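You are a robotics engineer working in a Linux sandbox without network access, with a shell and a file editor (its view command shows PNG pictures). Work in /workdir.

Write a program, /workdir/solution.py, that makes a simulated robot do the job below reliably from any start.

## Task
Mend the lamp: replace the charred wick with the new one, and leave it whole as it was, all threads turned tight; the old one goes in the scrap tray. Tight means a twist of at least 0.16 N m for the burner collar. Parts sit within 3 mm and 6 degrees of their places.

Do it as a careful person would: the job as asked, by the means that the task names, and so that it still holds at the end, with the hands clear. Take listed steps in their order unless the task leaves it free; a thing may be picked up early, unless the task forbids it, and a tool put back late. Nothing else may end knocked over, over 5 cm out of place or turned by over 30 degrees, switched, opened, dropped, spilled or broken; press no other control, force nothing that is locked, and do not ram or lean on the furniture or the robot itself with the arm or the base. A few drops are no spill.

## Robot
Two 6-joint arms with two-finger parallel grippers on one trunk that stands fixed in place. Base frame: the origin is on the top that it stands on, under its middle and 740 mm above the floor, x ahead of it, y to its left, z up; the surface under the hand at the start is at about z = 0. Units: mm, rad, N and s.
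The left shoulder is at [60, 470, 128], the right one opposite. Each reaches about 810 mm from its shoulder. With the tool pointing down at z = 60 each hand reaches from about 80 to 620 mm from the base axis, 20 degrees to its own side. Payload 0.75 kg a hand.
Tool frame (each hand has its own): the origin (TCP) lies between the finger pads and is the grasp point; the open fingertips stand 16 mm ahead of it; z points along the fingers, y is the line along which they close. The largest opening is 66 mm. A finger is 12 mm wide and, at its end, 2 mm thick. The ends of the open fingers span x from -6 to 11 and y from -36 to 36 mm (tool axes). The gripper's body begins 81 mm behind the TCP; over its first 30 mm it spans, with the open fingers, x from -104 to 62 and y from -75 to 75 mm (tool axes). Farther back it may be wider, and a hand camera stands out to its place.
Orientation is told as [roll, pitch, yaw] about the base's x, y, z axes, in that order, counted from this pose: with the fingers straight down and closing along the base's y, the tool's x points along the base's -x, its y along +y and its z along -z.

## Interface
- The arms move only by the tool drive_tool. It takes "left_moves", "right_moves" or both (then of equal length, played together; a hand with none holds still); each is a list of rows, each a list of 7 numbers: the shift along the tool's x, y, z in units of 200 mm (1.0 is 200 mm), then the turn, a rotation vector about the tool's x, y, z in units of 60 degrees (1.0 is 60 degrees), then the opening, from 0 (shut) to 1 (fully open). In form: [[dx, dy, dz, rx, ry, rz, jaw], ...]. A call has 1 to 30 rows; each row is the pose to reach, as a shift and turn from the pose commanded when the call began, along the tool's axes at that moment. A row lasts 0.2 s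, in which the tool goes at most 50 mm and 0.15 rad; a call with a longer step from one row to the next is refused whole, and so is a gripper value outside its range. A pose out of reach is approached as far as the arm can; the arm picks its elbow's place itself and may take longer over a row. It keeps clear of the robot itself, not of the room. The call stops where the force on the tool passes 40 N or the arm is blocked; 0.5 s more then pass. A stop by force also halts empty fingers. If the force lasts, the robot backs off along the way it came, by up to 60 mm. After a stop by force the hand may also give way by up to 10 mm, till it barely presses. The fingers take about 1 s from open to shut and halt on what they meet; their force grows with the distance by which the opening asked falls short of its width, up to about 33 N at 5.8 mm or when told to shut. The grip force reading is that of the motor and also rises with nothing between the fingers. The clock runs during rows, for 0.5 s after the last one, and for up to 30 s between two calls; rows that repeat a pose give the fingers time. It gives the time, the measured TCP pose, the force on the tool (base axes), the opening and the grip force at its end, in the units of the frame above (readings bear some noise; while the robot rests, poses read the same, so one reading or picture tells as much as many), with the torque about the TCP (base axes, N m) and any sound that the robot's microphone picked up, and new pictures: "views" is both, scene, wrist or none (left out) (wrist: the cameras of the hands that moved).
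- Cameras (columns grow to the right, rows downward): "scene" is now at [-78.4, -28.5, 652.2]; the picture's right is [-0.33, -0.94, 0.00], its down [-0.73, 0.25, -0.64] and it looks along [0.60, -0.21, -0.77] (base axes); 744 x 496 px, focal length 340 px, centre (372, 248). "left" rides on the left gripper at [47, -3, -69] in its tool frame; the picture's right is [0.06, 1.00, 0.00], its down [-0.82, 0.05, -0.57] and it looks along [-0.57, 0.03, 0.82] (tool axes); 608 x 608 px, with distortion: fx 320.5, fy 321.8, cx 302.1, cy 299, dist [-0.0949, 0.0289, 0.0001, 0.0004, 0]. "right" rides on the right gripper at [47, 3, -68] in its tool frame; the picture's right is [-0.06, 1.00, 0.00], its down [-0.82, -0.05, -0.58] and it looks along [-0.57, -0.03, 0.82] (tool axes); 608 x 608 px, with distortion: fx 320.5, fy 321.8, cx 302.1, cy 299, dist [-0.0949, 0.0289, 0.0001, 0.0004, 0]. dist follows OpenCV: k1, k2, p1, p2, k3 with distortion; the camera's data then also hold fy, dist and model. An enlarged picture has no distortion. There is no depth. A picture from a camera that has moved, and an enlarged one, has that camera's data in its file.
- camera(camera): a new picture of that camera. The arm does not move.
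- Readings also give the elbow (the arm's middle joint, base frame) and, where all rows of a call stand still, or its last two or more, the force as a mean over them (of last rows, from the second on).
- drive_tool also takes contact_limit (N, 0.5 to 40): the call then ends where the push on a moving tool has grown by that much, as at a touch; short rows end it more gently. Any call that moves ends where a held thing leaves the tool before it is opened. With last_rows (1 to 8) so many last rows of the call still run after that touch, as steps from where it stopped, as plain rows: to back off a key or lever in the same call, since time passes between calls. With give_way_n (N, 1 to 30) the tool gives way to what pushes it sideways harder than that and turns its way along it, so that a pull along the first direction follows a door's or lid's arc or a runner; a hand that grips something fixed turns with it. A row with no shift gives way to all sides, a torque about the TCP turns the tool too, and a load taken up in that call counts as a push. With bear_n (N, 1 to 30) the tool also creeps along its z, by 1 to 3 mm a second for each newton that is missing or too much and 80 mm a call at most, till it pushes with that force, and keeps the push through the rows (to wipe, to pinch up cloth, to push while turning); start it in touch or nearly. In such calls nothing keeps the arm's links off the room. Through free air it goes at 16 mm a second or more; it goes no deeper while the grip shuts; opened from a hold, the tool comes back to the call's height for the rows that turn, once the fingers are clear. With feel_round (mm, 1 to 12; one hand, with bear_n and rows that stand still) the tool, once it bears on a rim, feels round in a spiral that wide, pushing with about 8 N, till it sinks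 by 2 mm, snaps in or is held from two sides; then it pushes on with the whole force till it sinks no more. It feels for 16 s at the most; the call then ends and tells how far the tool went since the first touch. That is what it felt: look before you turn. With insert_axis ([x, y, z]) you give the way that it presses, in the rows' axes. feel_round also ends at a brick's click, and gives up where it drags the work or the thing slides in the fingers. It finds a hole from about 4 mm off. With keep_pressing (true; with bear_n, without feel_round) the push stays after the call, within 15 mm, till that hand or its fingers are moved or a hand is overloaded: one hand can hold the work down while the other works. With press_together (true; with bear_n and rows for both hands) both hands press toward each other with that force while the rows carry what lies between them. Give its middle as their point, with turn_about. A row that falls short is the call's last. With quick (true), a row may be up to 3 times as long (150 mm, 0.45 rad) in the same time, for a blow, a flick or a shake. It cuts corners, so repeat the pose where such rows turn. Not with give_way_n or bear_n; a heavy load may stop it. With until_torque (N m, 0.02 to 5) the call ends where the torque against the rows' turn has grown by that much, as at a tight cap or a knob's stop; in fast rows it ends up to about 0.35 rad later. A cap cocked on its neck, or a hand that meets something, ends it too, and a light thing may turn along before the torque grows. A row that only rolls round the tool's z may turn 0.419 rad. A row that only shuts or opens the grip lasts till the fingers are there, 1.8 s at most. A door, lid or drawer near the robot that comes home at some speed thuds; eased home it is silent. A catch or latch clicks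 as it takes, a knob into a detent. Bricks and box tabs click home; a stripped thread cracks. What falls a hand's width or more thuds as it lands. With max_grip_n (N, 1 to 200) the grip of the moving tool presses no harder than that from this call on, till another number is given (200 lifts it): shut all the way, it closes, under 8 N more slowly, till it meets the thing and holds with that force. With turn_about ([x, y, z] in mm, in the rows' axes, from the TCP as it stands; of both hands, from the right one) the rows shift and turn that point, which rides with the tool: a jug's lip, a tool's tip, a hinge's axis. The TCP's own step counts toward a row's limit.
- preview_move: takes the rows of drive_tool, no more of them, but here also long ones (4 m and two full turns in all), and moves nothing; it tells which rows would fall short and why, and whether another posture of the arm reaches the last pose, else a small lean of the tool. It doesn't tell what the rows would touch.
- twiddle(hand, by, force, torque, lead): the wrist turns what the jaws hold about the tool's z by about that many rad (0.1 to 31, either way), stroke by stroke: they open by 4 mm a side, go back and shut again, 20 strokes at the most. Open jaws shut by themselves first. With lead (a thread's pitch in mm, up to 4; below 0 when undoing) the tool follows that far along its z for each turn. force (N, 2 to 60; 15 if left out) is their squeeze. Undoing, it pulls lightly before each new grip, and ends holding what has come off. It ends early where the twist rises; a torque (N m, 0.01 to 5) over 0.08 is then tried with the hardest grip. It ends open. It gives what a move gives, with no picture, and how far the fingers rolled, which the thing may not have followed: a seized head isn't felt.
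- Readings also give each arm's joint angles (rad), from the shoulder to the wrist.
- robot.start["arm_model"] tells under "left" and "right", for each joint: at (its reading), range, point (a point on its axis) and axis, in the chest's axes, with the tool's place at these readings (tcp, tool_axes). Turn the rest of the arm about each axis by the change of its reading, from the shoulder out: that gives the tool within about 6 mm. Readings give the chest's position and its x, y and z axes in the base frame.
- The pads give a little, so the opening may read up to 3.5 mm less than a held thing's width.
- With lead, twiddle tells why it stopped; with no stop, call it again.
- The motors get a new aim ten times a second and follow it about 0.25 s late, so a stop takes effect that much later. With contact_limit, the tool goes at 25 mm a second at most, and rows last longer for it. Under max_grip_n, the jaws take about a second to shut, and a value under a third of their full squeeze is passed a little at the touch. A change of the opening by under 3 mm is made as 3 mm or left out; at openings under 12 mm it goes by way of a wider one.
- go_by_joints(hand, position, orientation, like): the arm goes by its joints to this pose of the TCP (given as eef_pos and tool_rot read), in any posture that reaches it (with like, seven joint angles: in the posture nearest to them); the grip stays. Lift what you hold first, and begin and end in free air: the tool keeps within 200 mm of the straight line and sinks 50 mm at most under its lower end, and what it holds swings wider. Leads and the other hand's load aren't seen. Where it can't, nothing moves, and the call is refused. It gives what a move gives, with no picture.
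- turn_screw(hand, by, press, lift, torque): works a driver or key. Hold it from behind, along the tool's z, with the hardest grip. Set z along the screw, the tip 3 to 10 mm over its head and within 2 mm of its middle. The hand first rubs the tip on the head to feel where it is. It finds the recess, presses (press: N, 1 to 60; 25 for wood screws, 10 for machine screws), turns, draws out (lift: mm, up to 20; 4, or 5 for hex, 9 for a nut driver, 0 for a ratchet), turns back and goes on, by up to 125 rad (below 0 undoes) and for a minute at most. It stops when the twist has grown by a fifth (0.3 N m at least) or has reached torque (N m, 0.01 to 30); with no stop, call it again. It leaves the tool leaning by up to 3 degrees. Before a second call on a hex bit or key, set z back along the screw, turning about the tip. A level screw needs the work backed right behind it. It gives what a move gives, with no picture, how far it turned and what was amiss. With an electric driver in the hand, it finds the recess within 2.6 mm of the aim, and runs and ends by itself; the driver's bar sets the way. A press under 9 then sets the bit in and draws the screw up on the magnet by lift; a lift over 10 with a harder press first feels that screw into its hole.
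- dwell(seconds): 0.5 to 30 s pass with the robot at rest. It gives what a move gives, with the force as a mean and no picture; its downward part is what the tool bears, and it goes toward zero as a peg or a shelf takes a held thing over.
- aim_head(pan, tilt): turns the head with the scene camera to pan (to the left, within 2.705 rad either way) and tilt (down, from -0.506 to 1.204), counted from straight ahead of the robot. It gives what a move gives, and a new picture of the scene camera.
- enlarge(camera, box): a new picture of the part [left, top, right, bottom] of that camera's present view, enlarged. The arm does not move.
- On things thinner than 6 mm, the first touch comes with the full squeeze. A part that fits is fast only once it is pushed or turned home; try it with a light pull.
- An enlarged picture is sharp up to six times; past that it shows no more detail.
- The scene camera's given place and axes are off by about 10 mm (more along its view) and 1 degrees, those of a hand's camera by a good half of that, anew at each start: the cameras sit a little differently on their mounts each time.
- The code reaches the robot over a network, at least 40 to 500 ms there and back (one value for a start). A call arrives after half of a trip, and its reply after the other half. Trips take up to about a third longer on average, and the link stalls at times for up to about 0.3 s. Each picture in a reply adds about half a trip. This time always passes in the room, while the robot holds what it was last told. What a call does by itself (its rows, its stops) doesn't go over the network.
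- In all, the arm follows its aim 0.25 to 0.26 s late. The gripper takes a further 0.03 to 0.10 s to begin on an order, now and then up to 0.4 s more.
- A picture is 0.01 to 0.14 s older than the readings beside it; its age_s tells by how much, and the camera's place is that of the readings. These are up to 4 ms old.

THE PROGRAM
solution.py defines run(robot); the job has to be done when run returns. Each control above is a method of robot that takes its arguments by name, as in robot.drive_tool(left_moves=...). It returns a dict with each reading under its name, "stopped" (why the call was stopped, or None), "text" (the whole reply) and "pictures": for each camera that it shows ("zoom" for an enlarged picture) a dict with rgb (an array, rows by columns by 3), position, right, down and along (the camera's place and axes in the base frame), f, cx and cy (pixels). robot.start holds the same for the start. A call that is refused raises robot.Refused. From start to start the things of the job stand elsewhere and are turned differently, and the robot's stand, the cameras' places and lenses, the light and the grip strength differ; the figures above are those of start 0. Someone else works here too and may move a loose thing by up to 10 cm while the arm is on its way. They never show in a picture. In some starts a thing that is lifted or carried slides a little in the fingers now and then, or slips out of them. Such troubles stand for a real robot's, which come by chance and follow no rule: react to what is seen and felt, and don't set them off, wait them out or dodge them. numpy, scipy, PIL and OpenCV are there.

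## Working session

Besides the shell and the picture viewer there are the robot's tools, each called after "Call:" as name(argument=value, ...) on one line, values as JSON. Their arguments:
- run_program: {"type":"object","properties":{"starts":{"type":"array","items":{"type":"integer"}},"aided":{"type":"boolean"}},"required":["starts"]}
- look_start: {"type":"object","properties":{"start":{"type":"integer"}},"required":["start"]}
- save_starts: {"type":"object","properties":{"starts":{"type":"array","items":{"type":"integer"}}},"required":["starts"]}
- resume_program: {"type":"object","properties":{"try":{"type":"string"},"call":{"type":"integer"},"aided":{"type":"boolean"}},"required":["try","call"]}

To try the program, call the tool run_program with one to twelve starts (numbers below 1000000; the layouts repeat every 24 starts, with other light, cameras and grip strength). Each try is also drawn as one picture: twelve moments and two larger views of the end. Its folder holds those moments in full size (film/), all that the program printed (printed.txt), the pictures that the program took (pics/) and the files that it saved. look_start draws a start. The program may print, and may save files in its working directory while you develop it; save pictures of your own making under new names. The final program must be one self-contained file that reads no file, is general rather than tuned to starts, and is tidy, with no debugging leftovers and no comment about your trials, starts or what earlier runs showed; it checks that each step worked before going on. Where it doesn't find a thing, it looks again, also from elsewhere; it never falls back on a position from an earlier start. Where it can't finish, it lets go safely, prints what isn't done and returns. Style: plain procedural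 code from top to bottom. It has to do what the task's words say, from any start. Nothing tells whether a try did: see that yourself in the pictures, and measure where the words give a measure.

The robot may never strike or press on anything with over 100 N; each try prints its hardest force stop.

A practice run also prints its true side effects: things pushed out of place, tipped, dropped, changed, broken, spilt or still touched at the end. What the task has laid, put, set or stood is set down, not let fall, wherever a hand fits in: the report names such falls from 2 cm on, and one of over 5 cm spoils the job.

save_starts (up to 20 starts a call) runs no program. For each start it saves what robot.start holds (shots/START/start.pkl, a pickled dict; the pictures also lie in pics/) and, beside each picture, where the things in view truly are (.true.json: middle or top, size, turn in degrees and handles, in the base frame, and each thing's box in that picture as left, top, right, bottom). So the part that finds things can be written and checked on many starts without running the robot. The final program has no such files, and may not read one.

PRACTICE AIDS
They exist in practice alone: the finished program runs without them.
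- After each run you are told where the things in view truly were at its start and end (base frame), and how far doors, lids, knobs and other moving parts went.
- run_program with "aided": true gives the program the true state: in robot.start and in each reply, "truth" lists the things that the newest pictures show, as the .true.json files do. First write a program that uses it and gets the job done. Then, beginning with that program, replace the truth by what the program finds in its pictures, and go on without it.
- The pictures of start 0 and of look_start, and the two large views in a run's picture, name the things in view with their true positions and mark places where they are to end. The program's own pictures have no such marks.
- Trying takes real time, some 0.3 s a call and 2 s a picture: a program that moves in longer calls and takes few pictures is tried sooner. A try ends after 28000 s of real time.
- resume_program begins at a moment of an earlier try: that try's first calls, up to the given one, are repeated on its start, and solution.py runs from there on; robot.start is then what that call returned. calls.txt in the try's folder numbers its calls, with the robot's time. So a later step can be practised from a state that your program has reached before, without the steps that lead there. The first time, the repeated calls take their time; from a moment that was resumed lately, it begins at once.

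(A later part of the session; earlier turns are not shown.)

```bash
cd /workdir/src; cat a_const.py a2_shapes.py b_geom.py
```

```text
"""Mends an oil lamp: takes it apart, changes the wick and builds it up again.

All lengths are in mm. Every part is a turned shape, so it is found by fitting its known outline
to the edges in a picture. The hand cameras are calibrated on the fingers, and the arms on the lamp.
"""
from types import SimpleNamespace

import cv2
import numpy as np
from scipy.optimize import least_squares
from scipy.spatial.transform import Rotation

UP = np.array([0.0, 0.0, 1.0])
HANDS = ("left", "right")
SHOULDER = {"left": np.array([60.0, 470.0, 128.0]), "right": np.array([60.0, -470.0, 128.0])}
SIDE = {"left": -1.0, "right": 1.0}
UPPER_ARM, ELBOW_SKEW, FOREARM, HAND_LENGTH = 305.9, 0.1970, 300.0, 199.8
TOOL_DOWN = np.diag([-1.0, 1.0, -1.0])
JOINT_LIMITS = np.array([[-2.9, -1.6, 0.52, -1.4, 0.45, -2.9], [2.9, 1.17, 2.9, 1.4, 2.13, 2.9]])
ROBOT_FEET = [(0, 0, 62, 70), (0, 0, 38, 700), (60, 470, 112, 100), (60, -470, 112, 100)]
TRAVEL_ROOM = 28.0
FULL_OPEN = 66.0
HOVER = 20.0
STROKE = 220.0
THREAD_PITCH = 1.5
WRIST_STIFFNESS = 8.0

# Views of the lamp (mm back from it, height, pitch, spin) and of the table (x, y on the hand's own side, spin).
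LAMP_VIEWS = [(180, 290, 5, 0), (280, 290, 15, 0), (180, 280, 10, 45), (180, 280, 10, -45), (200, 150, 10, 0),
              (30, 300, 25, 0), (0, 205, 0, 0), (0, 205, 0, 85), (0, 205, 0, -85), (120, 200, 25, 0)]
SEARCH_VIEWS = [(400, 260, 0), (470, 100, 0), (200, 200, 0), (180, 30, 0), (330, -20, 0), (400, 450, 0), (400, 260, 60),
                (400, 120, -60)]
FRICTION_LAG = np.array([4.0, 9.0, 10.0, 4.0, 7.0, 4.0]) / 1000
FAINT_EDGE = 15.0
EDGE_COLOURS = 290 * np.array([[0.48, 0.53, 0.70], [-0.72, -0.21, 0.66], [0.50, -0.82, 0.28]]).T * [0.9, 2.5, 2.5]

# Outline of one finger in the tool frame, y counted from its pad, and the samples on each edge.
FINGER = np.array([[16.08, 19.22, -24.11], [8.3, 2.33, 15.1], [8.37, 0.04, 15.68], [-1.56, -0.06, 15.61],
                   [-14.38, 3.49, -19.33], [-26.71, 6.91, -52.92], [-24.87, 7.57, -57.56], [-18.46, 7.96, -59.83]])
FINGER_SAMPLES = (24, 0, 8, 20, 24, 4, 4)

# Profiles (radius, height, mark), from the foot up the outside. A mark of 1 is a corner that shows
# as a line; -1 begins a stretch that hides other things but gives no edge of its own.
PROFILES = {
    "base": [(0, 0), (70, 0), (70, 4.8), (49.5, 14), (35.9, 24, -1), (36, 24.1), (59.8, 34.3), (63.7, 39.2),
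             (64.75, 59.2), (61.7, 66.1), (50, 73.9), (40.2, 80.4), (24, 85.5, -1), (0, 85)],
    "tube": [(0, 85, -1), (21, 85), (21, 92), (20, 93), (16.6, 93, 1), (16.6, 85.1, -1), (9, 85.1), (9, 138.8),
             (8, 141, 1), (5.1, 141, 1), (4, 140, 1), (4, 120, -1), (0, 120)],
    "wick": [(9.6, 0, -1), (16, 0, 1), (16, 5, 1), (12.5, 5, 1), (12.5, 55, 1), (9.6, 55, 1), (9.6, 0.1)],
    "collar": [(21.5, 0, -1), (26.87, 0, 1), (26.87, 14, 1), (15.5, 14), (15.5, 44), (14.5, 46), (13, 46, 1),
               (13, 8, -1), (21.5, 8)],
    "spreader": [(0, 0), (2.5, 0), (3.5, 2), (3.5, 18, -1), (10.5, 18, 1), (10.5, 32.2), (14.45, 34), (14.45, 36.2),
                 (13.9, 37), (0, 37)],
    "gallery": [(16, 0, 1), (29, 0, 1), (29, 14, -1), (29, 19, -1), (27.5, 19, -1), (24.6, 4, -1), (18.6, 4),
                (18.6, 14.15, 1), (16, 14.15, 1), (16, 0.1, 1), (16.1, 0.05)],
    "chimney": [(22, 0), (24, 0, 1), (23.9, 18), (26.3, 32), (28.8, 42), (29, 52), (28.2, 62), (24.7, 74), (21.8, 86),
                (21.1, 100), (20.2, 150, 1), (18.1, 150, 1), (18.1, 149)],
    "block": [(0, 0, -1), (29, 0, -1), (29, 24, -1), (4.5, 24, 1), (4.5, 4, -1), (0, 4)],
    "tray": [(0, 0, -1), (75, 0, -1), (75, 30, -1), (0, 30)],
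}

# The loose parts: the height at which they are gripped, their width there, the squeeze, the hand's pitches that suit,
# their height when seated on the lamp, and the heights at which their foot has to find its way over or into something.
PARTS = {
    "chimney": SimpleNamespace(grip=108, width=41, force=16, pitches=(20, 30), seat=103, entries=(160, 123)),
    "gallery": SimpleNamespace(grip=11, width=57.5, force=16, pitches=(0, 12), seat=99, entries=(160, 131)),
    "spreader": SimpleNamespace(grip=35, width=27.5, force=16, pitches=(0, 15, 30), seat=123, entries=(141,)),
    "collar": SimpleNamespace(grip=11, width=53, force=18, pitches=(0,), seat=85, entries=(141, 132)),
    "old wick": SimpleNamespace(grip=43, width=24, force=12, pitches=(0, 15, 30), seat=85, entries=(141,)),
    "new wick": SimpleNamespace(grip=43, width=24, force=12, pitches=(0, 15, 30), seat=85, entries=(141,)),
}
OBSTACLE_RADIUS = {"tube": 12, "block": 43, "tray": 86}
BLOCK_TOP, BLOCK_SEAT, TRAY_FLOOR, THREAD_START = 24.0, 6.0, 4.0, 90.3

# How things look: the radius and the heights of their coloured body, the least and the most of its redness,
# warmth and lightness against the table, and the share of their outline that a true fit finds.
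BRASS = (-0.15, 0.5, -9), (0.45, 9, 9)
LOOKS = {
    "lamp": (62, 40, 70, (-9, -9, -9), (-0.3, 9, 9), 0.4),
    "tray": (67, 10, 20, (0.5, -9, -9), (9, 9, 9), 0.0),
    "block": (32, 10, 24, (-0.05, 0.17, -0.9), (0.35, 0.95, 9), 0.5),
    "new wick": (12.5, 8, 55, (-0.25, -0.9, -9), (0.1, -0.15, 9), 0.3),
    "old wick": (12.5, 8, 55, (-0.25, -0.9, -9), (0.3, -0.05, -0.1), 0.3),
    "chimney": (24, 10, 145, (-0.25, -0.8, -0.5), (0.1, -0.08, 9), 0.18),
    "gallery": (28, 3, 20, *BRASS, 0.35),
    "collar": (22, 5, 40, *BRASS, 0.35),
    "spreader": (13, 20, 37, *BRASS, 0.35),
}

S = SimpleNamespace()


class Trouble(Exception):
    """A step that could not be done."""

S = SimpleNamespace()


class Trouble(Exception):
    """A step that could not be done."""


# ---------------------------------------------------------------- geometry

def unit(v):
    return v / np.maximum(np.linalg.norm(v, axis=-1, keepdims=True), 1e-12)


def turn(rotvec):
    return cv2.Rodrigues(np.asarray(rotvec, float))[0]


def rotvec(matrix):
    return Rotation.from_matrix(matrix).as_rotvec()


def across(axis):
    """Two unit vectors at right angles to an axis."""
    u = unit(np.cross([0.0, 1.0, 0.0] if abs(axis[1]) < 0.9 else [1.0, 0.0, 0.0], axis))
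    return u, np.cross(axis, u)


def at(xy, z):
    return np.array([xy[0], xy[1], z], float)


def gap(a, b):
    """Distance seen from above."""
    return float(np.hypot(a[0] - b[0], a[1] - b[1]))


def lean(axis, other=UP):
    """Angle between two directions in degrees."""
    return float(np.degrees(np.arccos(np.clip(axis @ other, -1, 1))))


def forward(hand, q):
    """TCP, tool axes and elbow for six joint angles."""
    side = SIDE[hand]
    out = np.array([np.cos(side * q[0]), np.sin(side * q[0]), 0.0])
    hinge = np.array([-out[1], out[0], 0.0])
    elbow = SHOULDER[hand] + UPPER_ARM * (out * np.sin(q[1] + ELBOW_SKEW) + UP * np.cos(q[1] + ELBOW_SKEW))
    fore = out * np.sin(q[1] + q[2]) + UP * np.cos(q[1] + q[2])
    hinge = turn(fore * side * q[3]) @ hinge
    z = turn(hinge * q[4]) @ fore
    y = turn(z * side * q[5]) @ hinge
    return elbow + FOREARM * fore + HAND_LENGTH * z, np.column_stack([np.cross(y, z), y, z]), elbow


def inverse(hand, p, axes):
    """Six joint angles for a tool pose, elbow up."""
    side, z = SIDE[hand], axes[:, 2]
    wrist = p - HAND_LENGTH * z - SHOULDER[hand]
    bearing, span = np.arctan2(wrist[1], wrist[0]), np.linalg.norm(wrist)
    slope = np.arctan2(np.hypot(wrist[0], wrist[1]), wrist[2])
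    upper = slope - np.arccos(min(1.0, (UPPER_ARM ** 2 + span ** 2 - FOREARM ** 2) / (2 * UPPER_ARM * span)))
    lower = slope + np.arccos(min(1.0, (FOREARM ** 2 + span ** 2 - UPPER_ARM ** 2) / (2 * FOREARM * span)))
    out = np.array([np.cos(bearing), np.sin(bearing), 0.0])
    hinge, fore = np.array([-out[1], out[0], 0.0]), out * np.sin(lower) + UP * np.cos(lower)
    bend = unit(np.cross(fore, z))
    bend = bend if bend @ hinge >= 0 else -bend
    return np.array([side * bearing, upper - ELBOW_SKEW, lower - upper + ELBOW_SKEW,
                     side * np.arctan2(np.cross(hinge, bend) @ fore, hinge @ bend),
                     np.arctan2(np.cross(fore, z) @ bend, fore @ z),
                     side * np.arctan2(np.cross(bend, axes[:, 1]) @ z, bend @ axes[:, 1])])


def outward(hand, p):
    """Level direction from a shoulder to a place."""
    return unit(at(p, 0) - at(SHOULDER[hand], 0))


def posture(hand, p, pitch=0.0, spin=0.0):
    """Tool axes at a place: fingers down, pitched away from the shoulder, then spun about the vertical (degrees)."""
    out = outward(hand, p)
    return turn(UP * (np.arctan2(out[1], out[0]) + np.radians(spin))) @ turn([0, -np.radians(pitch), 0]) @ TOOL_DOWN


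def swing_onto(a, b):
    """The shortest turn that takes one direction to another."""
    return turn(unit(np.cross(a, b)) * np.radians(lean(a, b)))


def project(pic, points):
    """Pixels of points in a picture."""
    d = np.asarray(points, float) - pic["position"]
    depth = np.maximum(d @ pic["along"], 1.0)
    x, y = d @ pic["right"] / depth, d @ pic["down"] / depth
    if pic.get("dist") is not None:
        k = pic["dist"]
        r2 = np.minimum(x * x + y * y, 2.5)
        g = 1 + k[0] * r2 + k[1] * r2 * r2
        x, y = (x * g + 2 * k[2] * x * y + k[3] * (r2 + 2 * x * x), y * g + k[2] * (r2 + 2 * y * y) + 2 * k[3] * x * y)
    return np.stack([pic["f"] * x + pic["cx"], pic.get("fy", pic["f"]) * y + pic["cy"]], -1)


def ray(pic, uv):
    """Directions in which pixels look."""
    uv = np.asarray(uv, float)
    x = x0 = (uv[..., 0] - pic["cx"]) / pic["f"]
    y = y0 = (uv[..., 1] - pic["cy"]) / pic.get("fy", pic["f"])
    if pic.get("dist") is not None:
        k = pic["dist"]
        for _ in range(10):
            r2 = x * x + y * y
            g = 1 + k[0] * r2 + k[1] * r2 * r2
            x, y = ((x0 - 2 * k[2] * x * y - k[3] * (r2 + 2 * x * x)) / g,
                    (y0 - k[2] * (r2 + 2 * y * y) - 2 * k[3] * x * y) / g)
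    return unit(x[..., None] * pic["right"] + y[..., None] * pic["down"] + pic["along"])


def on_level(pic, uv, z):
    """Where pixels meet the level plane at a height."""
    d = ray(pic, uv)
    return pic["position"] + d * ((z - pic["position"][2]) / np.minimum(d[..., 2:], -1e-3))


def placed(pic, position, axes):
    """The same picture with its camera at another pose."""
    return dict(pic, position=position, right=axes[:, 0], down=axes[:, 1], along=axes[:, 2])


def camera_axes(pic):
    return Rotation.from_matrix(np.column_stack([pic["right"], pic["down"], pic["along"]])).as_matrix()
```

```bash
cd /workdir/src; cat c_see.py d_arm.py
```

```text
# ---------------------------------------------------------------- fitting outlines to pictures

def make_shape(profile, clear=False):
    p = np.array([q[:2] for q in profile], float)
    low = p[:, 1].min() - 1
    solid = np.zeros((int((p[:, 1].max() - low + 1) * 4) + 1, int(p[:, 0].max() * 4) + 6), np.uint8)
    cv2.fillPoly(solid, [np.round((p - [0, low]) * 64).astype(np.int32)], 1, shift=4)
    solid = cv2.erode(solid, np.ones((3, 3), np.uint8), borderType=cv2.BORDER_REPLICATE)
    return SimpleNamespace(p=p, mark=[q[2] if len(q) > 2 else 0 for q in profile], solid=solid, low=low, clear=clear,
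                           radius=p[:, 0].max(), bottom=p[:, 1].min(), top=p[:, 1].max())


SHAPES = {name: make_shape(profile, name == "chimney") for name, profile in PROFILES.items()}


def outline(shape, o, a, eye, step):
    """Points on the silhouette and the corners of a shape at o with axis a, as seen from eye."""
    p, height = shape.p, (eye - o) @ a
    u = eye - o - height * a
    away = max(np.linalg.norm(u), 1e-6)
    u = u / away
    d = np.diff(p, axis=0)
    length = np.linalg.norm(d, axis=1)
    n = np.column_stack([d[:, 1], -d[:, 0]]) / length[:, None]
    rows = []
    for i in range(len(d)):
        if shape.mark[i] < 0:
            continue
        if n[i, 0] > 1e-6:
            cos = (n[i, 0] * p[i, 0] + n[i, 1] * (p[i, 1] - height)) / (n[i, 0] * away)
            count = max(1, int(length[i] / step))
            for sign in (1, -1) if abs(cos) < 1 else ():
                rows += [(i, (k + 0.5) / count, sign * np.arccos(cos), *n[i], 0) for k in range(count)]
        if i > 0 and p[i, 0] > 0:
            count = max(24, int(2 * np.pi * p[i, 0] / step))
            angle = (np.arange(count) + 0.5) / count * 2 * np.pi
            before, after = (n[j, 0] * (away * np.cos(angle) - p[i, 0]) + n[j, 1] * (height - p[i, 1]) > 0
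                             for j in (i - 1, i))
            convex = d[i - 1, 0] * d[i, 1] - d[i - 1, 1] * d[i, 0] > 0
            keep = ((before != after) & convex) | (before & after & (shape.mark[i] == 1))
            middle = unit(n[i - 1] + n[i])
            rows += [(i, 0, t, *middle, 1) for t in angle[keep]]
    q = np.array(rows, float).reshape(-1, 6)
    i = q[:, 0].astype(int)
    rz = p[i] + q[:, 1:2] * d[i]
    radial = np.cos(q[:, 2:3]) * u + np.sin(q[:, 2:3]) * np.cross(a, u)
    normal, round_ = q[:, 3:4] * radial + q[:, 4:5] * a, np.cross(a, radial)
    return {"P": o + rz[:, :1] * radial + rz[:, 1:] * a, "N": normal, "radial": radial, "i": i, "t": q[:, 1],
            "T": np.where(q[:, 5:6] > 0, round_, np.cross(normal, round_))}


def hidden(points, eye, shape, o, a):
    """Which points a shape hides from eye."""
    d = unit(eye - points)
    middle = o + a * (shape.bottom + shape.top) / 2
    ball = np.hypot(shape.radius, (shape.top - shape.bottom) / 2)
    nearest = ((middle - points) * d).sum(1)
    half = np.sqrt(np.maximum(ball ** 2 - ((middle - points) ** 2).sum(1) + nearest ** 2, 0))
    first, last = np.maximum(nearest - half, 0.3), np.minimum(nearest + half, np.linalg.norm(eye - points, axis=1))
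    meets = last > first
    t = first[meets, None] + (last - first)[meets, None] * np.linspace(0, 1, int(ball * 2) + 2)
    q, d = points[meets] - o, d[meets]
    z = (q @ a)[:, None] + t * (d @ a)[:, None]
    r = np.sqrt(np.maximum((q * q).sum(1)[:, None] + 2 * t * (q * d).sum(1)[:, None] + t * t - z * z, 0))
    rows, columns = shape.solid.shape
    meets[meets] = shape.solid[np.clip(((z - shape.low) * 4 + 0.5).astype(int), 0, rows - 1),
                               np.minimum((r * 4 + 0.5).astype(int), columns - 1)].any(1)
    return meets


def edge_points(pic, bodies, others=(), step=1.5):
    """The edges of bodies (name, origin, axis) that show in a picture; others and the fingers only hide."""
    eye = pic["position"]
    parts = [outline(SHAPES[name], o, a, eye, step) for name, o, a in bodies]
    for k, part in enumerate(parts):
        part["body"] = np.full(len(part["P"]), k)
    e = {key: np.concatenate([part[key] for part in parts]) for key in parts[0]}
    uv = project(pic, e["P"])
    rows, columns = pic["rgb"].shape[:2]
    ok = (uv > 3).all(1) & (uv < [columns - 4, rows - 4]).all(1) & ((e["P"] - eye) @ pic["along"] > 15)
    if pic.get("fingers") is not None:
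        ok[ok] = pic["fingers"][uv[ok, 1].astype(int), uv[ok, 0].astype(int)] == 0
    for k, (name, o, a) in enumerate([*bodies, *others]):
        test = ok & ~(SHAPES[name].clear & (e["body"] == k))
        ok[test] = ~hidden((e["P"] + 0.25 * e["N"])[test], eye, SHAPES[name], o, a)
    e = {key: value[ok] for key, value in e.items()}
    e["uv"] = uv[ok]
    n = unit(project(pic, e["P"] + 0.05 * e["T"]) - e["uv"])[:, ::-1] * [1, -1]
    e["n"] = n * np.where(((project(pic, e["P"] + 0.05 * e["N"]) - e["uv"]) * n).sum(1) < 0, -1, 1)[:, None]
    return e


def strips(image, e, reach):
    """The colours along each edge point's normal, every half pixel."""
    s = np.arange(-reach, reach + 0.25, 0.5)
    total = 0
    for k in (-1.2, 0, 1.2):
        q = (e["uv"][:, None] + k * e["n"][:, None, ::-1] * [1, -1] + s[None, :, None] * e["n"][:, None])
        q = q.astype(np.float32)
        total = total + cv2.remap(image, q[..., 0], q[..., 1], cv2.INTER_LINEAR, borderMode=cv2.BORDER_REPLICATE)
    return s, total / 3


def best_steps(s, rise, spread, trust=1.0):
    """For each strip, the offset of its likeliest step and a weight from 0 to 1."""
    g0, g1, g2 = rise[:, :-2], rise[:, 1:-1], rise[:, 2:]
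    place = s[2:-2] + 0.25 * np.clip((g0 - g2) / np.minimum(g0 - 2 * g1 + g2, -1e-6), -2, 2)
    like = ((g1 >= g0) & (g1 > g2) & (g1 > 0)) * g1 ** 2 / (g1 ** 2 + FAINT_EDGE ** 2)
    like = like * np.exp(-0.5 * (place / spread) ** 2) * trust
    best = np.arange(len(like)), like.argmax(1)
    return place[best], like[best] ** 2 / (like.sum(1) + 0.1)


def match(pic, e, spread):
    if not len(e["uv"]):
        return np.zeros(0), np.zeros(0)
    s, c = strips(pic["smooth"], e, 3 * spread + 2)
    return best_steps(s, np.linalg.norm(c[:, 2:] - c[:, :-2], axis=2), spread)


def gradients(pic, e):
    """Pixels that each edge point moves along its normal for a mm in x, y and z."""
    return np.stack([((project(pic, e["P"] + 0.05 * x) - e["uv"]) * e["n"]).sum(1) / 0.05 for x in np.eye(3)], 1)


def stack(shapes, o, a):
    """Bodies for shapes (name, height) on one axis."""
    return [(shape, o + a * height, a) for shape, height in shapes]


def refine(pic, shapes, o, a, others=(), slack=(30, 30, 30), tilt=6.0, spreads=(4, 3, 2, 1.2)):
    """Fits the pose of a stack of shapes. slack (mm) and tilt (degrees) say how far the first guess may be off."""
    o0, a0 = o, a
    prior = np.diag(1 / np.square([*slack, *np.radians(tilt) * np.ones(2)]))
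    for spread in np.repeat(spreads, 2) * max(1.0, pic["f"] / 800):
        e = edge_points(pic, stack(shapes, o, a), others)
        off, w = match(pic, e, spread)
        g, (u, v) = gradients(pic, e), across(a)
        moment, back = np.cross(e["P"] - o, g), np.cross(a, a0)
        jac = np.column_stack([g, moment @ u, moment @ v])
        weighted = jac.T * w / spread ** 2
        x = np.linalg.solve(weighted @ jac + prior, weighted @ off + prior @ [*(o0 - o), back @ u, back @ v])
        o, a = o + x[:3], turn(x[3] * u + x[4] * v) @ a
    return SimpleNamespace(o=o, a=a, quality=float(w.sum() / max(len(w), 20)), edges=e, weights=w)


def sweep(pic, shapes, o, a, reach, others=()):
    """The origin, on its level and within about reach (mm), at which a stack's outline meets most edges."""
    e = edge_points(pic, stack(shapes, o, a), others, 2.5)
    if len(e["uv"]) < 10:
        return o
    scale = pic["f"] / np.linalg.norm(e["P"].mean(0) - pic["position"])
    step = max(1.0, 0.7 * scale, reach * scale / 30)
    soft = cv2.GaussianBlur(pic["smooth"], (0, 0), step * 0.6)
    gx, gy = (cv2.Sobel(soft, cv2.CV_32F, *order) * step / 8 for order in ((1, 0), (0, 1)))
    xx, xy, yy = (gx * gx).sum(2), (gx * gy).sum(2), (gy * gy).sum(2)
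    field = np.dstack([xx - yy, 2 * xy, xx + yy]) / (xx + yy + 100)[..., None]
    ticks = np.arange(-reach, reach + 0.01, step / scale)
    shifts = np.stack(np.meshgrid(ticks, ticks, 0.0), -1).reshape(-1, 3)
    score = 0
    for point, n in zip(e["P"], e["n"]):
        x, y = np.clip(project(pic, point + shifts) + 0.5, 0, [len(xx[0]) - 1, len(xx) - 1]).astype(int).T
        score = score + np.maximum(field[y, x] @ [n[0] ** 2 - n[1] ** 2, 2 * n[0] * n[1], -0.3], 0)
    return o + shifts[score.argmax()]


def nominal_mount(hand):
    """The hand camera's place and axes in the tool frame, as the pictures give them."""
    swing = turn(UP * 0.06 * SIDE[hand])
    return swing @ [47.15, 0, -68.3], swing @ np.array([[0, -0.81915, -0.57358], [1, 0, 0], [0, -0.57358, 0.81915]])


def fit_mount(hand, pic, width, guess):
    """Fits the camera's true pose in the tool frame to the edges of the fingers."""
    points, along, sides = [], [], []
    for side in (1, -1):
        corners = (FINGER + [0, width / 2, 0]) * [1, side, 1]
        for i, count in enumerate(FINGER_SAMPLES):
            for k in range(count):
                points.append(corners[i] + (k + 1) / (count + 1) * (corners[i + 1] - corners[i]))
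                along.append(unit(corners[i + 1] - corners[i]))
                sides.append([-side, side])
    points, (position, axes) = np.array(points), nominal_mount(hand)
    x, prior = np.array([0, 0, 0, *guess], float), np.diag(1 / np.square([0.009] * 3 + [6.0] * 3))
    for spread in (16, 12, 9, 7, 5, 4, 3, 2, 2, 1.5, 1.2, 1, 1):
        view = placed(pic, position + x[3:], turn(x[:3]) @ axes)
        uv = project(view, points)
        n = unit(project(view, points + 0.05 * np.array(along)) - uv)[:, ::-1] * sides
        ok = (uv > 4).all(1) & (uv < len(pic["rgb"]) - 5).all(1)
        e = {"P": points[ok], "uv": uv[ok], "n": n[ok]}
        s, c = strips(pic["soft"], e, 3 * spread + 4)
        c = c.max(2)
        inside = np.column_stack([c[:, :1], c[:, :1], c[:, :-6]])
        off, w = best_steps(s, c[:, 2:] - c[:, :-2], spread, 1 / (1 + (inside / 90) ** 6))
        g = gradients(view, e)
        jac = -np.column_stack([np.cross(e["P"] - view["position"], g), g])
        x = x + np.linalg.solve((jac.T * w) @ jac / spread ** 2 + prior, (jac.T * w) @ off / spread ** 2 - prior @ x)
    return float(w.mean()), position + x[3:], turn(x[:3]) @ axes


def finger_mask(pic, p, axes, width):
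    """The pixels of a hand camera's picture that its own fingers cover."""
    mask = np.zeros(pic["rgb"].shape[:2], np.uint8)
    ring = np.vstack([[[20, 45, -30], [19, 28, -26]], FINGER, [[-5, 12, -62], [-5, 45, -55]]])
    ring = np.vstack([np.linspace(a, b, 8, endpoint=False) for a, b in zip(ring, np.roll(ring, -1, 0))])
    for side in (1, -1):
        uv = project(pic, p + ((ring + [0, width / 2, 0]) * [1, side, 1]) @ axes.T)
        cv2.fillPoly(mask, [np.round(np.clip(uv, -2e4, 2e4)).astype(np.int32)], 1)
    return cv2.dilate(mask, np.ones((7, 7), np.uint8))


def prepared(pic):
    """Adds to a picture its tints against the table, and an image in which hue counts for more than wood grain."""
    soft = cv2.GaussianBlur(pic["rgb"].astype(np.float32), (0, 0), 0.7)
    r, g, b = soft[::4, ::4].reshape(-1, 3).T
    wooden = (r > 1.2 * b) & (r < 2.5 * b) & (r > 0.98 * g) & (r < 1.45 * g) & (r > 60)
    wood = np.median(np.column_stack([r, g, b])[wooden], 0) if wooden.sum() > 200 else np.array([170.0, 135, 85])
    smooth = np.log(soft + 0.8 * wood.mean()) @ EDGE_COLOURS
    tint = np.log((soft + 8) / (wood + 8)) @ np.array([[1, -1, 0], [1, 0, -1], [1 / 3, 1 / 3, 1 / 3]]).T
    return dict(pic, soft=soft, tint=tint, smooth=smooth.astype(np.float32))


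# ---------------------------------------------------------------- the arms

def command(name, **arguments):
    """Calls the robot and keeps the newest readings."""
    reply = getattr(S.robot, name)(**arguments)
    if "left_eef_pos" in reply:
        S.readings = reply
    return reply


def read_joints(hand):
    return np.array(S.readings[hand + "_joint angles"], float)[[0, 1, 3, 4, 5, 6]]


def width(hand):
    return float(S.readings[hand + "_grip_width"])


def joint_errors(q, errors):
    fore = np.sin(q[1] + q[2])
    return errors[:6] + [0, errors[6] * (np.sin(q[1] + ELBOW_SKEW) + 0.6 * fore - 1), errors[7] * (fore - 1), 0, 0, 0]


def true_pose(hand, q, errors=None):
    """Where the tool is for joint readings: errors holds six joint offsets, two sags and a shift in x and y."""
    errors = S.arm[hand].errors if errors is None else errors
    p, axes, _ = forward(hand, q + joint_errors(q, errors))
    return p + at(errors[8:], 0), axes


def joints_for(hand, p, axes):
    """The joint readings at which the tool truly has a pose."""
    errors = S.arm[hand].errors
    q = inverse(hand, p - at(errors[8:], 0), axes)
    return q - joint_errors(q, errors)


def reachable(hand, p, axes):
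    q = joints_for(hand, p, axes)
    return bool((q > JOINT_LIMITS[0]).all() and (q < JOINT_LIMITS[1]).all()) and gap(p, SHOULDER[hand]) > 220


def tool(hand):
    return true_pose(hand, S.arm[hand].q)


def set_up_arm(hand):
    """friction holds, for each joint, the middle and half the width of the band in which its aim doesn't move it."""
    q = read_joints(hand)
    S.arm[hand] = SimpleNamespace(errors=np.zeros(10), mount=nominal_mount(hand), sights=[], views=[], q=q, aim=q,
                                  biases=[np.zeros(6)], jaw=1.0, lesson=None,
                                  friction=np.column_stack([np.zeros(6), FRICTION_LAG]),
                                  doubt=np.array([np.diag([0.008, 0.4 * lag]) ** 2 for lag in FRICTION_LAG]))


def send(hand, aims, **options):
    """Drives through joint aims, in rows as short as the robot asks; raises Trouble if it is stopped."""
    arm, steps = S.arm[hand], []
    for before, after in zip([arm.aim, *aims], aims):
        (p0, axes0, _), (p1, axes1, _) = forward(hand, before), forward(hand, after)
        widest = 0.38 if np.allclose(before[:5], after[:5]) else 0.135
        count = int(max(np.linalg.norm(p1 - p0) / 45, max(np.linalg.norm(rotvec(axes1 @ axes0.T)),
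                                                          abs(after[5] - before[5])) / widest)) + 1
        steps += list(np.linspace(before, after, count + 1)[1:])
    for first in range(0, len(steps), 30):
        p0, axes0, _ = forward(hand, arm.aim)
        rows = []
        for q in steps[first:first + 30]:
            p, axes, _ = forward(hand, q)
            rows.append([*(axes0.T @ (p - p0) / 200).tolist(), *(rotvec(axes0.T @ axes) / np.radians(60)).tolist(),
                         arm.jaw])
        stopped = command("drive_tool", **{hand + "_moves": rows}, views="none", **options)["stopped"]
        arm.q, arm.aim, arm.lesson = read_joints(hand) + np.mean(arm.biases[-12:], 0), q, None
        if stopped:
            arm.aim = read_joints(hand)
            arm.doubt[:, 0, 0] += 0.004 ** 2
            raise Trouble(f"the {hand} arm was stopped: {stopped}")


def learn_friction(hand):
    """Learns from the last free move how far each joint stays behind its aim."""
    arm = S.arm[hand]
    if arm.lesson is None:
        return
    (start, way), arm.lesson = arm.lesson, None
    arm.doubt += np.diag([1.0, 0.2]) * (0.0005 + 0.012 * np.linalg.norm((arm.q - start)[1:3])) ** 2
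    for j in np.flatnonzero(way):
        row = np.array([1.0, way[j]])
        stuck = abs(arm.q[j] - start[j]) < 0.0007
        surprise = np.clip(arm.aim[j] - arm.q[j] + stuck * way[j] * 0.002 - row @ arm.friction[j], -0.012, 0.012)
        gain = arm.doubt[j] @ row / (row @ arm.doubt[j] @ row + 0.002 ** 2)
        arm.friction[j] += gain * surprise
        arm.doubt[j] -= np.outer(gain, row @ arm.doubt[j])
    arm.friction[:, 1] = np.maximum(arm.friction[:, 1], 0.3 * FRICTION_LAG)


def follow(hand, path, free=True):
    """Drives through joint readings, each moving joint's aim set ahead by its friction."""
    learn_friction(hand)
    arm = S.arm[hand]
    start = q = arm.q
    (middle, half), aims, way = arm.friction.T, [], np.zeros(6)
    idle = np.clip(arm.aim - q, middle - 0.4 * half, middle + 0.4 * half)
    for target in path:
        moving = np.abs(target - q) > 0.001
        way, q = np.where(moving, np.sign(target - q), way), np.where(moving, target, q)
        aims.append(q + np.where(way == 0, idle, middle + way * half))
    send(hand, aims + aims[-1:])
    arm.lesson = (start, way) if free else None


def shares(size, speed):
    """How much of a move is done after each row, eased at both ends."""
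    count = int(np.ceil(size / speed)) + 2
    pace = np.minimum(1, np.minimum(np.arange(count) + 1, count - np.arange(count)) / 3)
    return np.cumsum(pace) / pace.sum()


def move(hand, pose, speed=12.0, free=True):
    """Moves straight to a nearby pose at a speed in mm a row."""
    (p0, axes0), (p1, axes1) = tool(hand), pose
    swing = rotvec(axes1 @ axes0.T)
    path = [joints_for(hand, p0 + share * (p1 - p0), turn(share * swing) @ axes0)
            for share in shares(max(np.linalg.norm(p1 - p0), 100 * np.linalg.norm(swing)), speed)]
    if np.linalg.norm(true_pose(hand, path[-1])[0] - p1) > 2 or path[-1][4] > 2.19:
        raise Trouble(f"the {hand} arm can't reach {np.round(p1)}")
    follow(hand, path, free)


def set_jaws(hand, opening, force=None):
    learn_friction(hand)
    arm = S.arm[hand]
    arm.jaw = float(np.clip(opening / FULL_OPEN, 0, 1))
    send(hand, [arm.aim], **({} if force is None else {"max_grip_n": force}))


def in_world(hand, pic):
    """A hand camera's picture with the camera's true pose, the tool's pose and the fingers' mask."""
    position, axes = nominal_mount(hand)
    read_axes = camera_axes(pic) @ axes.T
    q = inverse(hand, pic["position"] - read_axes @ position, read_axes)
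    p, tool_axes = true_pose(hand, q)
    position, axes = S.arm[hand].mount
    pic = placed(prepared(pic), p + tool_axes @ position, tool_axes @ axes)
    return dict(pic, q=q, tool=(p, tool_axes), fingers=finger_mask(pic, p, tool_axes, width(hand)))


def look(hand):
    """A new picture; its camera's place also gives the joints more finely than their own readings."""
    pic = in_world(hand, command("camera", camera=hand)["pictures"][hand])
    S.arm[hand].q = pic["q"]
    S.arm[hand].biases.append(pic["q"] - read_joints(hand))
    return pic


def calibrate_mount(hand):
    """Finds how the camera sits on the hand from a picture of the open fingers."""
    pic = prepared(command("camera", camera=hand)["pictures"][hand])
    guesses = [(0, 0, 0), (9, 0, 0), (-9, 0, 0), (0, 0, 9), (0, 0, -9), (0, 7, 0), (0, -7, 0)]
    quality, position, axes = max((fit_mount(hand, pic, width(hand), g) for g in guesses), key=lambda fit: fit[0])
    S.arm[hand].mount = position, axes
    return quality


def add_sight(hand, pic, fit, lamp):
    """Learns the arm's errors anew from all its sights of the lamp; returns the worst misfit."""
    arm, (p, axes) = S.arm[hand], pic["tool"]
    arm.sights.append((pic["q"], axes.T @ (fit.o + 70 * fit.a - p), axes.T @ fit.a, at(lamp, 70)))
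    usual = np.array([0, 0, 0, 0, 0, 0, 0.002, 0.008, 0, 0])
    spread = np.array([0.025, 0.015, 0.015, 0.06, 0.035, 0.05, 0.003, 0.006, 12, 12])

    def misfit(x):
        errors, rows = usual + x * spread, [x]
        for q, middle, axis, place in arm.sights:
            p, axes = true_pose(hand, q, errors)
            rows += [(p + axes @ middle - place) / 0.5, (axes @ axis)[:2] / 0.004]
        return np.concatenate(rows)

    best = least_squares(misfit, (arm.errors - usual) / spread, loss="soft_l1", f_scale=2.5)
    arm.errors = usual + best.x * spread
    return float(np.abs(best.fun[10:]).max())
```

```bash
cd /workdir/src; cat e_world.py f_find.py
```

```text
# ---------------------------------------------------------------- what stands where, and the way between

def add_thing(name, o, on=None):
    """on is None for the table, or the lamp, the block, the tray or a hand; a held thing's pose is in the tool frame."""
    S.things[name] = SimpleNamespace(o=np.array(o, float), a=UP, on=on)


def shape_of(name):
    return "base" if name == "lamp" else name.split()[-1]


def host_of(name):
    """The thing that has to be seen to know where this one is."""
    return S.things[name].on if S.things[name].on in ("lamp", "block") else name


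def pose_of(name):
    thing = S.things[name]
    if thing.on in HANDS:
        p, axes = tool(thing.on)
        return p + axes @ thing.o, axes @ thing.a
    if host_of(name) != name:
        o, a = pose_of(thing.on)
        return o + a * thing.o[2], a
    return thing.o, thing.a


def held(hand):
    return next((name for name, thing in S.things.items() if thing.on == hand), None)


def pile(name):
    """The shapes (name, height) of a thing and of all that sits on it."""
    riders = [(shape_of(part), S.things[part].o[2]) for part in S.things if part != name and host_of(part) == name]
    return [(shape_of(name), 0.0)] + [("tube", 0.0)] * (name == "lamp") + riders


def bodies(*without):
    """The bodies of all things but the named ones and what sits on those."""
    found = []
    for name in S.things:
        if name not in without and host_of(name) not in without:
            found += stack(pile(name)[:2 if name == "lamp" else 1], *pose_of(name))
    return found


def hand_balls(opening, load=None):
    """Balls (x, y, z, radius) in the tool frame that cover the hand and its load (shape, origin, axis)."""
    balls = [(55, 0, -80, 28), (0, 0, -150, 45), (0, 0, -200, 45)]
    balls += [(x, y, -106, 27) for x in (-78, -40, 0, 36) for y in (-50, 0, 50)]
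    balls += [(x, side * (opening / 2 + y), z, r) for side in (1, -1)
              for x, y, z, r in ((3, 1, 12, 5), (2, 5, -4, 10), (0, 10, -24, 16), (-3, 22, -55, 26))]
    if load is not None:
        shape, o, a = SHAPES[load[0]], *load[1:]
        u, v = across(a)
        balls += [(*(o + a * z + shape.radius * (u * np.cos(t) + v * np.sin(t))), 0)
                  for z in np.linspace(0, shape.top, 4) for t in np.arange(8) * np.pi / 4]
    return np.array(balls, float)


def clearance(hand, pose, balls, obstacles, floor=-np.inf):
    """The least distance between the arm at a pose and the obstacles, the leaflet, the robot's pole and a floor."""
    p, axes = pose
    elbow = forward(hand, inverse(hand, p, axes))[2]
    points = np.vstack([p + balls[:, :3] @ axes.T, np.linspace(p - HAND_LENGTH * axes[:, 2], elbow, 5)])
    radii = np.r_[balls[:, 3], [40.0] * 5]
    room = points[:, 2] - floor
    cylinders = [(o, a, OBSTACLE_RADIUS.get(name, SHAPES[name].radius), SHAPES[name].top) for name, o, a in obstacles]
    feet = [(at(xy + S.arm[hand].errors[8:], 0), UP, radius, top) for *xy, radius, top in ROBOT_FEET]
    for o, a, radius, top in cylinders + feet:
        z = (points - o) @ a
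        out, over = np.linalg.norm(points - o - z[:, None] * a, axis=1) - radius, np.maximum(z - top, -z)
        room = np.minimum(room, np.hypot(np.maximum(out, 0), np.maximum(over, 0)) + np.minimum(np.maximum(out, over), 0))
    if S.leaflet is not None:
        foot, front, half = S.leaflet
        d = points - foot
        room = np.minimum(room, np.max([d @ (front * 0.91 + UP * 0.42), np.abs(d @ np.cross(UP, front)) - half,
                                        points[:, 2] - 275], 0))
    return float((room - radii).min())


def balls_now(hand):
    name = held(hand)
    return hand_balls(width(hand), name and (shape_of(name), S.things[name].o, S.things[name].a))


def raised(hand, pose, height):
    """A pose lifted to a height, drawn back toward the shoulder as far as the reach asks."""
    p, axes = pose
    for back in range(0, 200, 15):
        place = at(p, max(p[2], height)) - outward(hand, p) * back
        if height <= p[2] or reachable(hand, place, axes):
            return joints_for(hand, place, axes)
    return joints_for(hand, p, axes)


def joint_path(hand, corners):
    """Joint readings, a row each, from one corner of a route to the next."""
    path = []
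    for a, b in zip(corners, corners[1:]):
        (p0, axes0), (p1, axes1) = true_pose(hand, a), true_pose(hand, b)
        size = max(np.linalg.norm(p1 - p0), 230 * np.linalg.norm(rotvec(axes1 @ axes0.T)), 230 * np.abs(b - a).max())
        path += [a + share * (b - a) for share in shares(size, 28.0)] if size > 0.5 else []
    return path or corners[-1:]


def travel(hand, pose):
    """Takes the shortest of some routes up, over and down that keeps well clear of everything."""
    start, balls, obstacles = tool(hand), balls_now(hand), bodies(held(hand))
    if not reachable(hand, *pose):
        raise Trouble(f"the {hand} arm can't reach {np.round(pose[0])}")
    ends = [(end[0], clearance(hand, end, balls, obstacles, 70)) for end in (start, pose)]
    heights = sorted({(max(a, start[0][2]), max(b, pose[0][2])) for a in range(0, 381, 45) for b in (0, a - 45, a)}
                     | {(start[0][2], max(b, pose[0][2])) for b in range(0, 381, 45)}, key=sum)
    best = -np.inf, None
    for first, second in heights:
        path = joint_path(hand, [S.arm[hand].q, raised(hand, start, first), raised(hand, pose, second),
                                 joints_for(hand, *pose)])
        spare = np.inf
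        for q in path:
            step = true_pose(hand, q)
            wanted = min(TRAVEL_ROOM, *(room + 0.3 * np.linalg.norm(step[0] - p) for p, room in ends))
            spare = min(spare, clearance(hand, step, balls, obstacles, 70) - wanted + 3)
            if spare < best[0]:
                break
        best = max(best, (spare, path), key=lambda route: route[0])
        if spare >= 0:
            break
    if best[0] < -0.5 * TRAVEL_ROOM:
        raise Trouble(f"the {hand} arm has no free way to {np.round(pose[0])}")
    follow(hand, best[1])


def rest(hand):
    """Takes a hand to its own side, out of the other's way and the head's view."""
    place = at(SHOULDER[hand] + [240, 0, 0], 325)
    if np.linalg.norm(tool(hand)[0] - place) > 40:
        travel(hand, (place, posture(hand, place)))


def take_turn(hand):
    """Only one hand at a time works between the shoulders."""
    rest(HANDS[hand == "left"])


# ---------------------------------------------------------------- finding things

def ring(radius, z, count=16):
    angle = np.arange(count) * 2 * np.pi / count
    return np.column_stack([radius * np.cos(angle), radius * np.sin(angle), np.full(count, float(z))])


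def sample(pic, image, points):
    """An image's values at the pixels of points; 0 outside the picture."""
    x, y = np.moveaxis(np.round(project(pic, points)).astype(int), -1, 0)
    rows, columns = image.shape
    return image[np.clip(y, 0, rows - 1), np.clip(x, 0, columns - 1)] * ((x >= 0) & (x < columns) & (y >= 0) & (y < rows))


def grid(middle, reach, step):
    ticks = np.arange(-reach, reach + 0.01, step)
    return middle + np.stack(np.meshgrid(ticks, ticks, 0.0, indexing="ij"), -1)[:, :, 0]


def coloured(pic, low, high, others):
    """+1 where a pixel's tints lie within bounds, -1 where not, and 0 where fingers or other bodies are in the way."""
    sign = np.where(((pic["tint"] > low) & (pic["tint"] < high)).all(2), 1, -1).astype(np.float32)
    for name, o, a in others:
        points = o + np.vstack([ring(r + 2, z) for r, z in SHAPES[name].p]) @ np.array([*across(a), a])
        if not SHAPES[name].clear and ((points - pic["position"]) @ pic["along"]).min() > 10:
            cv2.fillConvexPoly(sign, cv2.convexHull(np.clip(project(pic, points), -2e4, 2e4).astype(np.int32)), 0)
    return sign if pic.get("fingers") is None else sign * (pic["fingers"] == 0)


def on_table(places, margin=0.0):
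    """Which places lie on the table's open part, before the leaflet."""
    ok = (places[..., 0] > 10 + margin) & (places[..., 0] < 680 - margin) & (np.abs(places[..., 1]) < 600 - margin)
    if S.leaflet is not None:
        foot, front, half = S.leaflet
        ok &= ((places - foot) @ front > 12 + margin) | (np.abs((places - foot) @ np.cross(UP, front)) > half + 60 + margin)
    return ok


def likely_places(pic, name, near, reach):
    """The few places (score, origin) on the level of near where a picture has a patch of a thing's colour and size."""
    radius, bottom, top, low, high, _ = LOOKS[name]
    sign = coloured(pic, low, high, bodies(name))
    places = grid(near, reach, max(3.0, reach / 80))
    inside = np.vstack([ring(share * radius, z, 8) for share in (0.5, 0.85) for z in np.linspace(bottom, top, 3)])
    outside = ring(1.15 * radius + 7, (bottom + top) / 2, 24)
    score = (sum(sample(pic, sign, places + point) for point in inside) / len(inside)
             - sum(sample(pic, sign, places + point) for point in outside) / len(outside))
    score = cv2.GaussianBlur(score, (0, 0), 1.0) * on_table(places)
    found = []
    while len(found) < 4 and score.max() > 0.45:
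        best = places[np.unravel_index(score.argmax(), score.shape)]
        found.append((float(score.max()), best))
        score[np.linalg.norm(places - best, axis=2) < radius + 20] = 0
    return found


def fit_thing(pic, name, o, reach=0.0, sure=True):
    """Fits a thing that stands near o; unless sure, the camera's own height and lean are still in doubt."""
    shapes, others = pile(name), bodies(name)
    if reach:
        o = sweep(pic, shapes, o, UP, reach, others)
    if sure:
        return refine(pic, shapes, o, UP, others, (20, 20, 0.7), 0.3, (3, 2, 1.2))
    return refine(pic, shapes, o, UP, others, (30, 30, 25), 4.0, (9, 7, 5, 4, 3, 2, 1.5, 1.2))


def enlarged_scene(name, o):
    top = SHAPES[shape_of(name)].top
    half = np.clip(1.7 * max(top, 2 * LOOKS[name][0]) * S.scene["f"] / np.linalg.norm(o - S.scene["position"]) / 2, 42, 99)
    half = np.array([1.5 * half, half])
    middle = np.clip(project(S.scene, o + UP * top / 2), half, np.array(S.scene["rgb"].shape[1::-1]) - half - 1)
    box = [int(v) for v in (*(middle - half), *(middle + half))]
    return prepared(command("enlarge", camera="scene", box=box)["pictures"]["zoom"])


def pick_out(pic, name, near, reach, sure=True):
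    """The fit of a thing within reach of near in a picture, or None."""
    best = None
    for score, o in likely_places(pic, name, near, reach):
        if name == "tray":
            return SimpleNamespace(o=o, a=UP, quality=score)
        view = enlarged_scene(name, o) if pic is S.scene else pic
        fit = fit_thing(view, name, o, 32 if name in ("block", "chimney") else 20, sure)
        if fit.quality > (best.quality if best else LOOKS[name][5]):
            best = fit
        if best and best.quality > LOOKS[name][5] + 0.12:
            break
    return best


def find_leaflet():
    """The leaflet's foot (middle, the way it faces, half its length), from where its white first meets the table."""
    places = grid(np.array([600.0, 100.0, 0.0]), 450, 3.0)[70:170]
    white = sample(S.scene, coloured(S.scene, (-9, -9, 0.1), (9, -0.3, 9), bodies()), places) > 0
    white = cv2.morphologyEx(white.astype(np.uint8), cv2.MORPH_OPEN, np.ones((3, 3), np.uint8))
    columns = np.flatnonzero(white.any(0))
    foot = places[white.argmax(0)[columns], columns]
    best = foot[:0], None
    for angle in np.radians(np.arange(-40, 41)):
        front = -np.array([np.cos(angle), np.sin(angle), 0.0])
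        close = np.abs((foot @ front)[:, None] - foot @ front) < 4
        if len(foot) and close.sum(1).max() > len(best[0]):
            best = foot[close[close.sum(1).argmax()]], front
    foot, front = best
    if len(foot) > 30:
        S.leaflet = (foot[0] + foot[-1]) / 2, front, max(220.0, 430 - gap(foot[0], foot[-1]) / 2)


def look_from_head():
    for hand in HANDS:
        rest(hand)
    S.scene = prepared(command("aim_head", pan=0.0, tilt=1.0)["pictures"]["scene"])


def find(hand, name, reach=130.0):
    """Looks for a thing where it was, then round about, and notes where it stands; returns the picture or None."""
    pic, thing = look(hand), S.things[name]
    fit = None if name == "tray" else fit_thing(pic, name, thing.o)
    if fit is None or fit.quality < LOOKS[name][5] + 0.12:
        fits = [f for f in (fit, pick_out(pic, name, at(thing.o, 0), reach)) if f and f.quality > LOOKS[name][5]]
        fit = max(fits, key=lambda f: f.quality, default=None)
    say('find',hand,name,fit and fit.quality,fit and fit.o-thing.o,fit and lean(fit.a),fit and fit.o,tr(name)) #D
    if fit is None:
        return None
    thing.o, thing.a = fit.o, fit.a
    return pic


def view_of(hand, target, back, height, pitch, spin):
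    """A pose from which the hand's camera sees a place, or None if it is out of reach or too near to something."""
    axes = posture(hand, target, pitch, spin)
    pose = at(target, height) + unit(at(axes[:, 0], 0)) * back, axes
    room = 22 if S.arm[hand].sights else 55
    if reachable(hand, *pose) and clearance(hand, pose, balls_now(hand), bodies(held(hand)), 60) > room:
        return pose
    return None


def calibrate(hand):
    """Looks at the lamp from each of the views that is open now and new to this arm, and learns the arm's errors."""
    arm, lamp = S.arm[hand], S.things["lamp"]
    for view in LAMP_VIEWS:
        pose = None if view in arm.views else view_of(hand, lamp.o, *view)
        if pose is None:
            continue
        take_turn(hand)
        travel(hand, pose)
        pic = look(hand)
        fit = pick_out(pic, "lamp", at(lamp.o, 0), 160, sure=False)
        arm.views.append(view)
        say('view',hand,view,fit and fit.quality,fit and fit.o-lamp.o,fit and lean(fit.a)) #D
        if fit is None:
            continue
        if len(arm.sights) > 1 and gap(fit.o, lamp.o) > 25:
            arm.sights, lamp.o = [], at(fit.o, 0)
        add_sight(hand, pic, fit, lamp.o)
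    if not arm.sights:
        raise Trouble(f"the {hand} hand's camera doesn't show the lamp")


def search(name):
    """Finds a thing anywhere on the table: from the head, and if that fails from the hands."""
    S.things.pop(name, None) if name not in ("lamp", "block") else None
    middle = np.array([340.0, 0.0, 0.0])
    look_from_head()
    fit = pick_out(S.scene, name, middle, 480)
    for hand in sorted(HANDS, key=lambda hand: hand != S.main):
        for x, y, spin in SEARCH_VIEWS if fit is None and not held(hand) else ():
            calibrate(hand)
            place = np.array([x, -SIDE[hand] * y, 0.0])
            pose = view_of(hand, place, 90, 285, 10, -SIDE[hand] * spin)
            if pose is not None:
                take_turn(hand)
                travel(hand, pose)
                fit = pick_out(look(hand), name, place, 240)
                if fit:
                    break
    if fit is None:
        raise Trouble(f"the {name} is nowhere to be seen")
    say('search',name,fit.quality,fit.o,tr(name)) #D
    add_thing(name, at(fit.o, 0))


def survey():
    """Finds the leaflet, the lamp with its parts, the tray, the block and the new wick."""
    middle = np.array([340.0, 0.0, 0.0])
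    look_from_head()
    find_leaflet()
    add_thing("lamp", middle)
    for name in ("old wick", "collar", "spreader", "gallery", "chimney"):
        add_thing(name, UP * PARTS[name].seat, "lamp")
    missing = []
    for name in ("lamp", "tray", "block", "new wick"):
        fit = pick_out(S.scene, name, middle, 400, sure=name != "lamp")
        say('survey',name,fit and fit.quality,fit and fit.o,tr(name)) #D
        if fit:
            add_thing(name, at(fit.o, 0))
        else:
            missing.append(name)
    if "lamp" in missing:
        raise Trouble("the lamp is nowhere to be seen")
    places = grid(middle, 600, 5.0)
    bare = sample(S.scene, coloured(S.scene, (-0.15, -0.22, -0.5), (0.15, 0.25, 0.4), bodies()), places) > 0
    S.bare = places[::4, ::4][(cv2.blur(bare.astype(np.float32), (19, 19)) > 0.96)[::4, ::4]]
    S.main = min(HANDS, key=lambda hand: gap(SHOULDER[hand], S.things["lamp"].o))
    calibrate(S.main)
    for name in missing:
        search(name)
```

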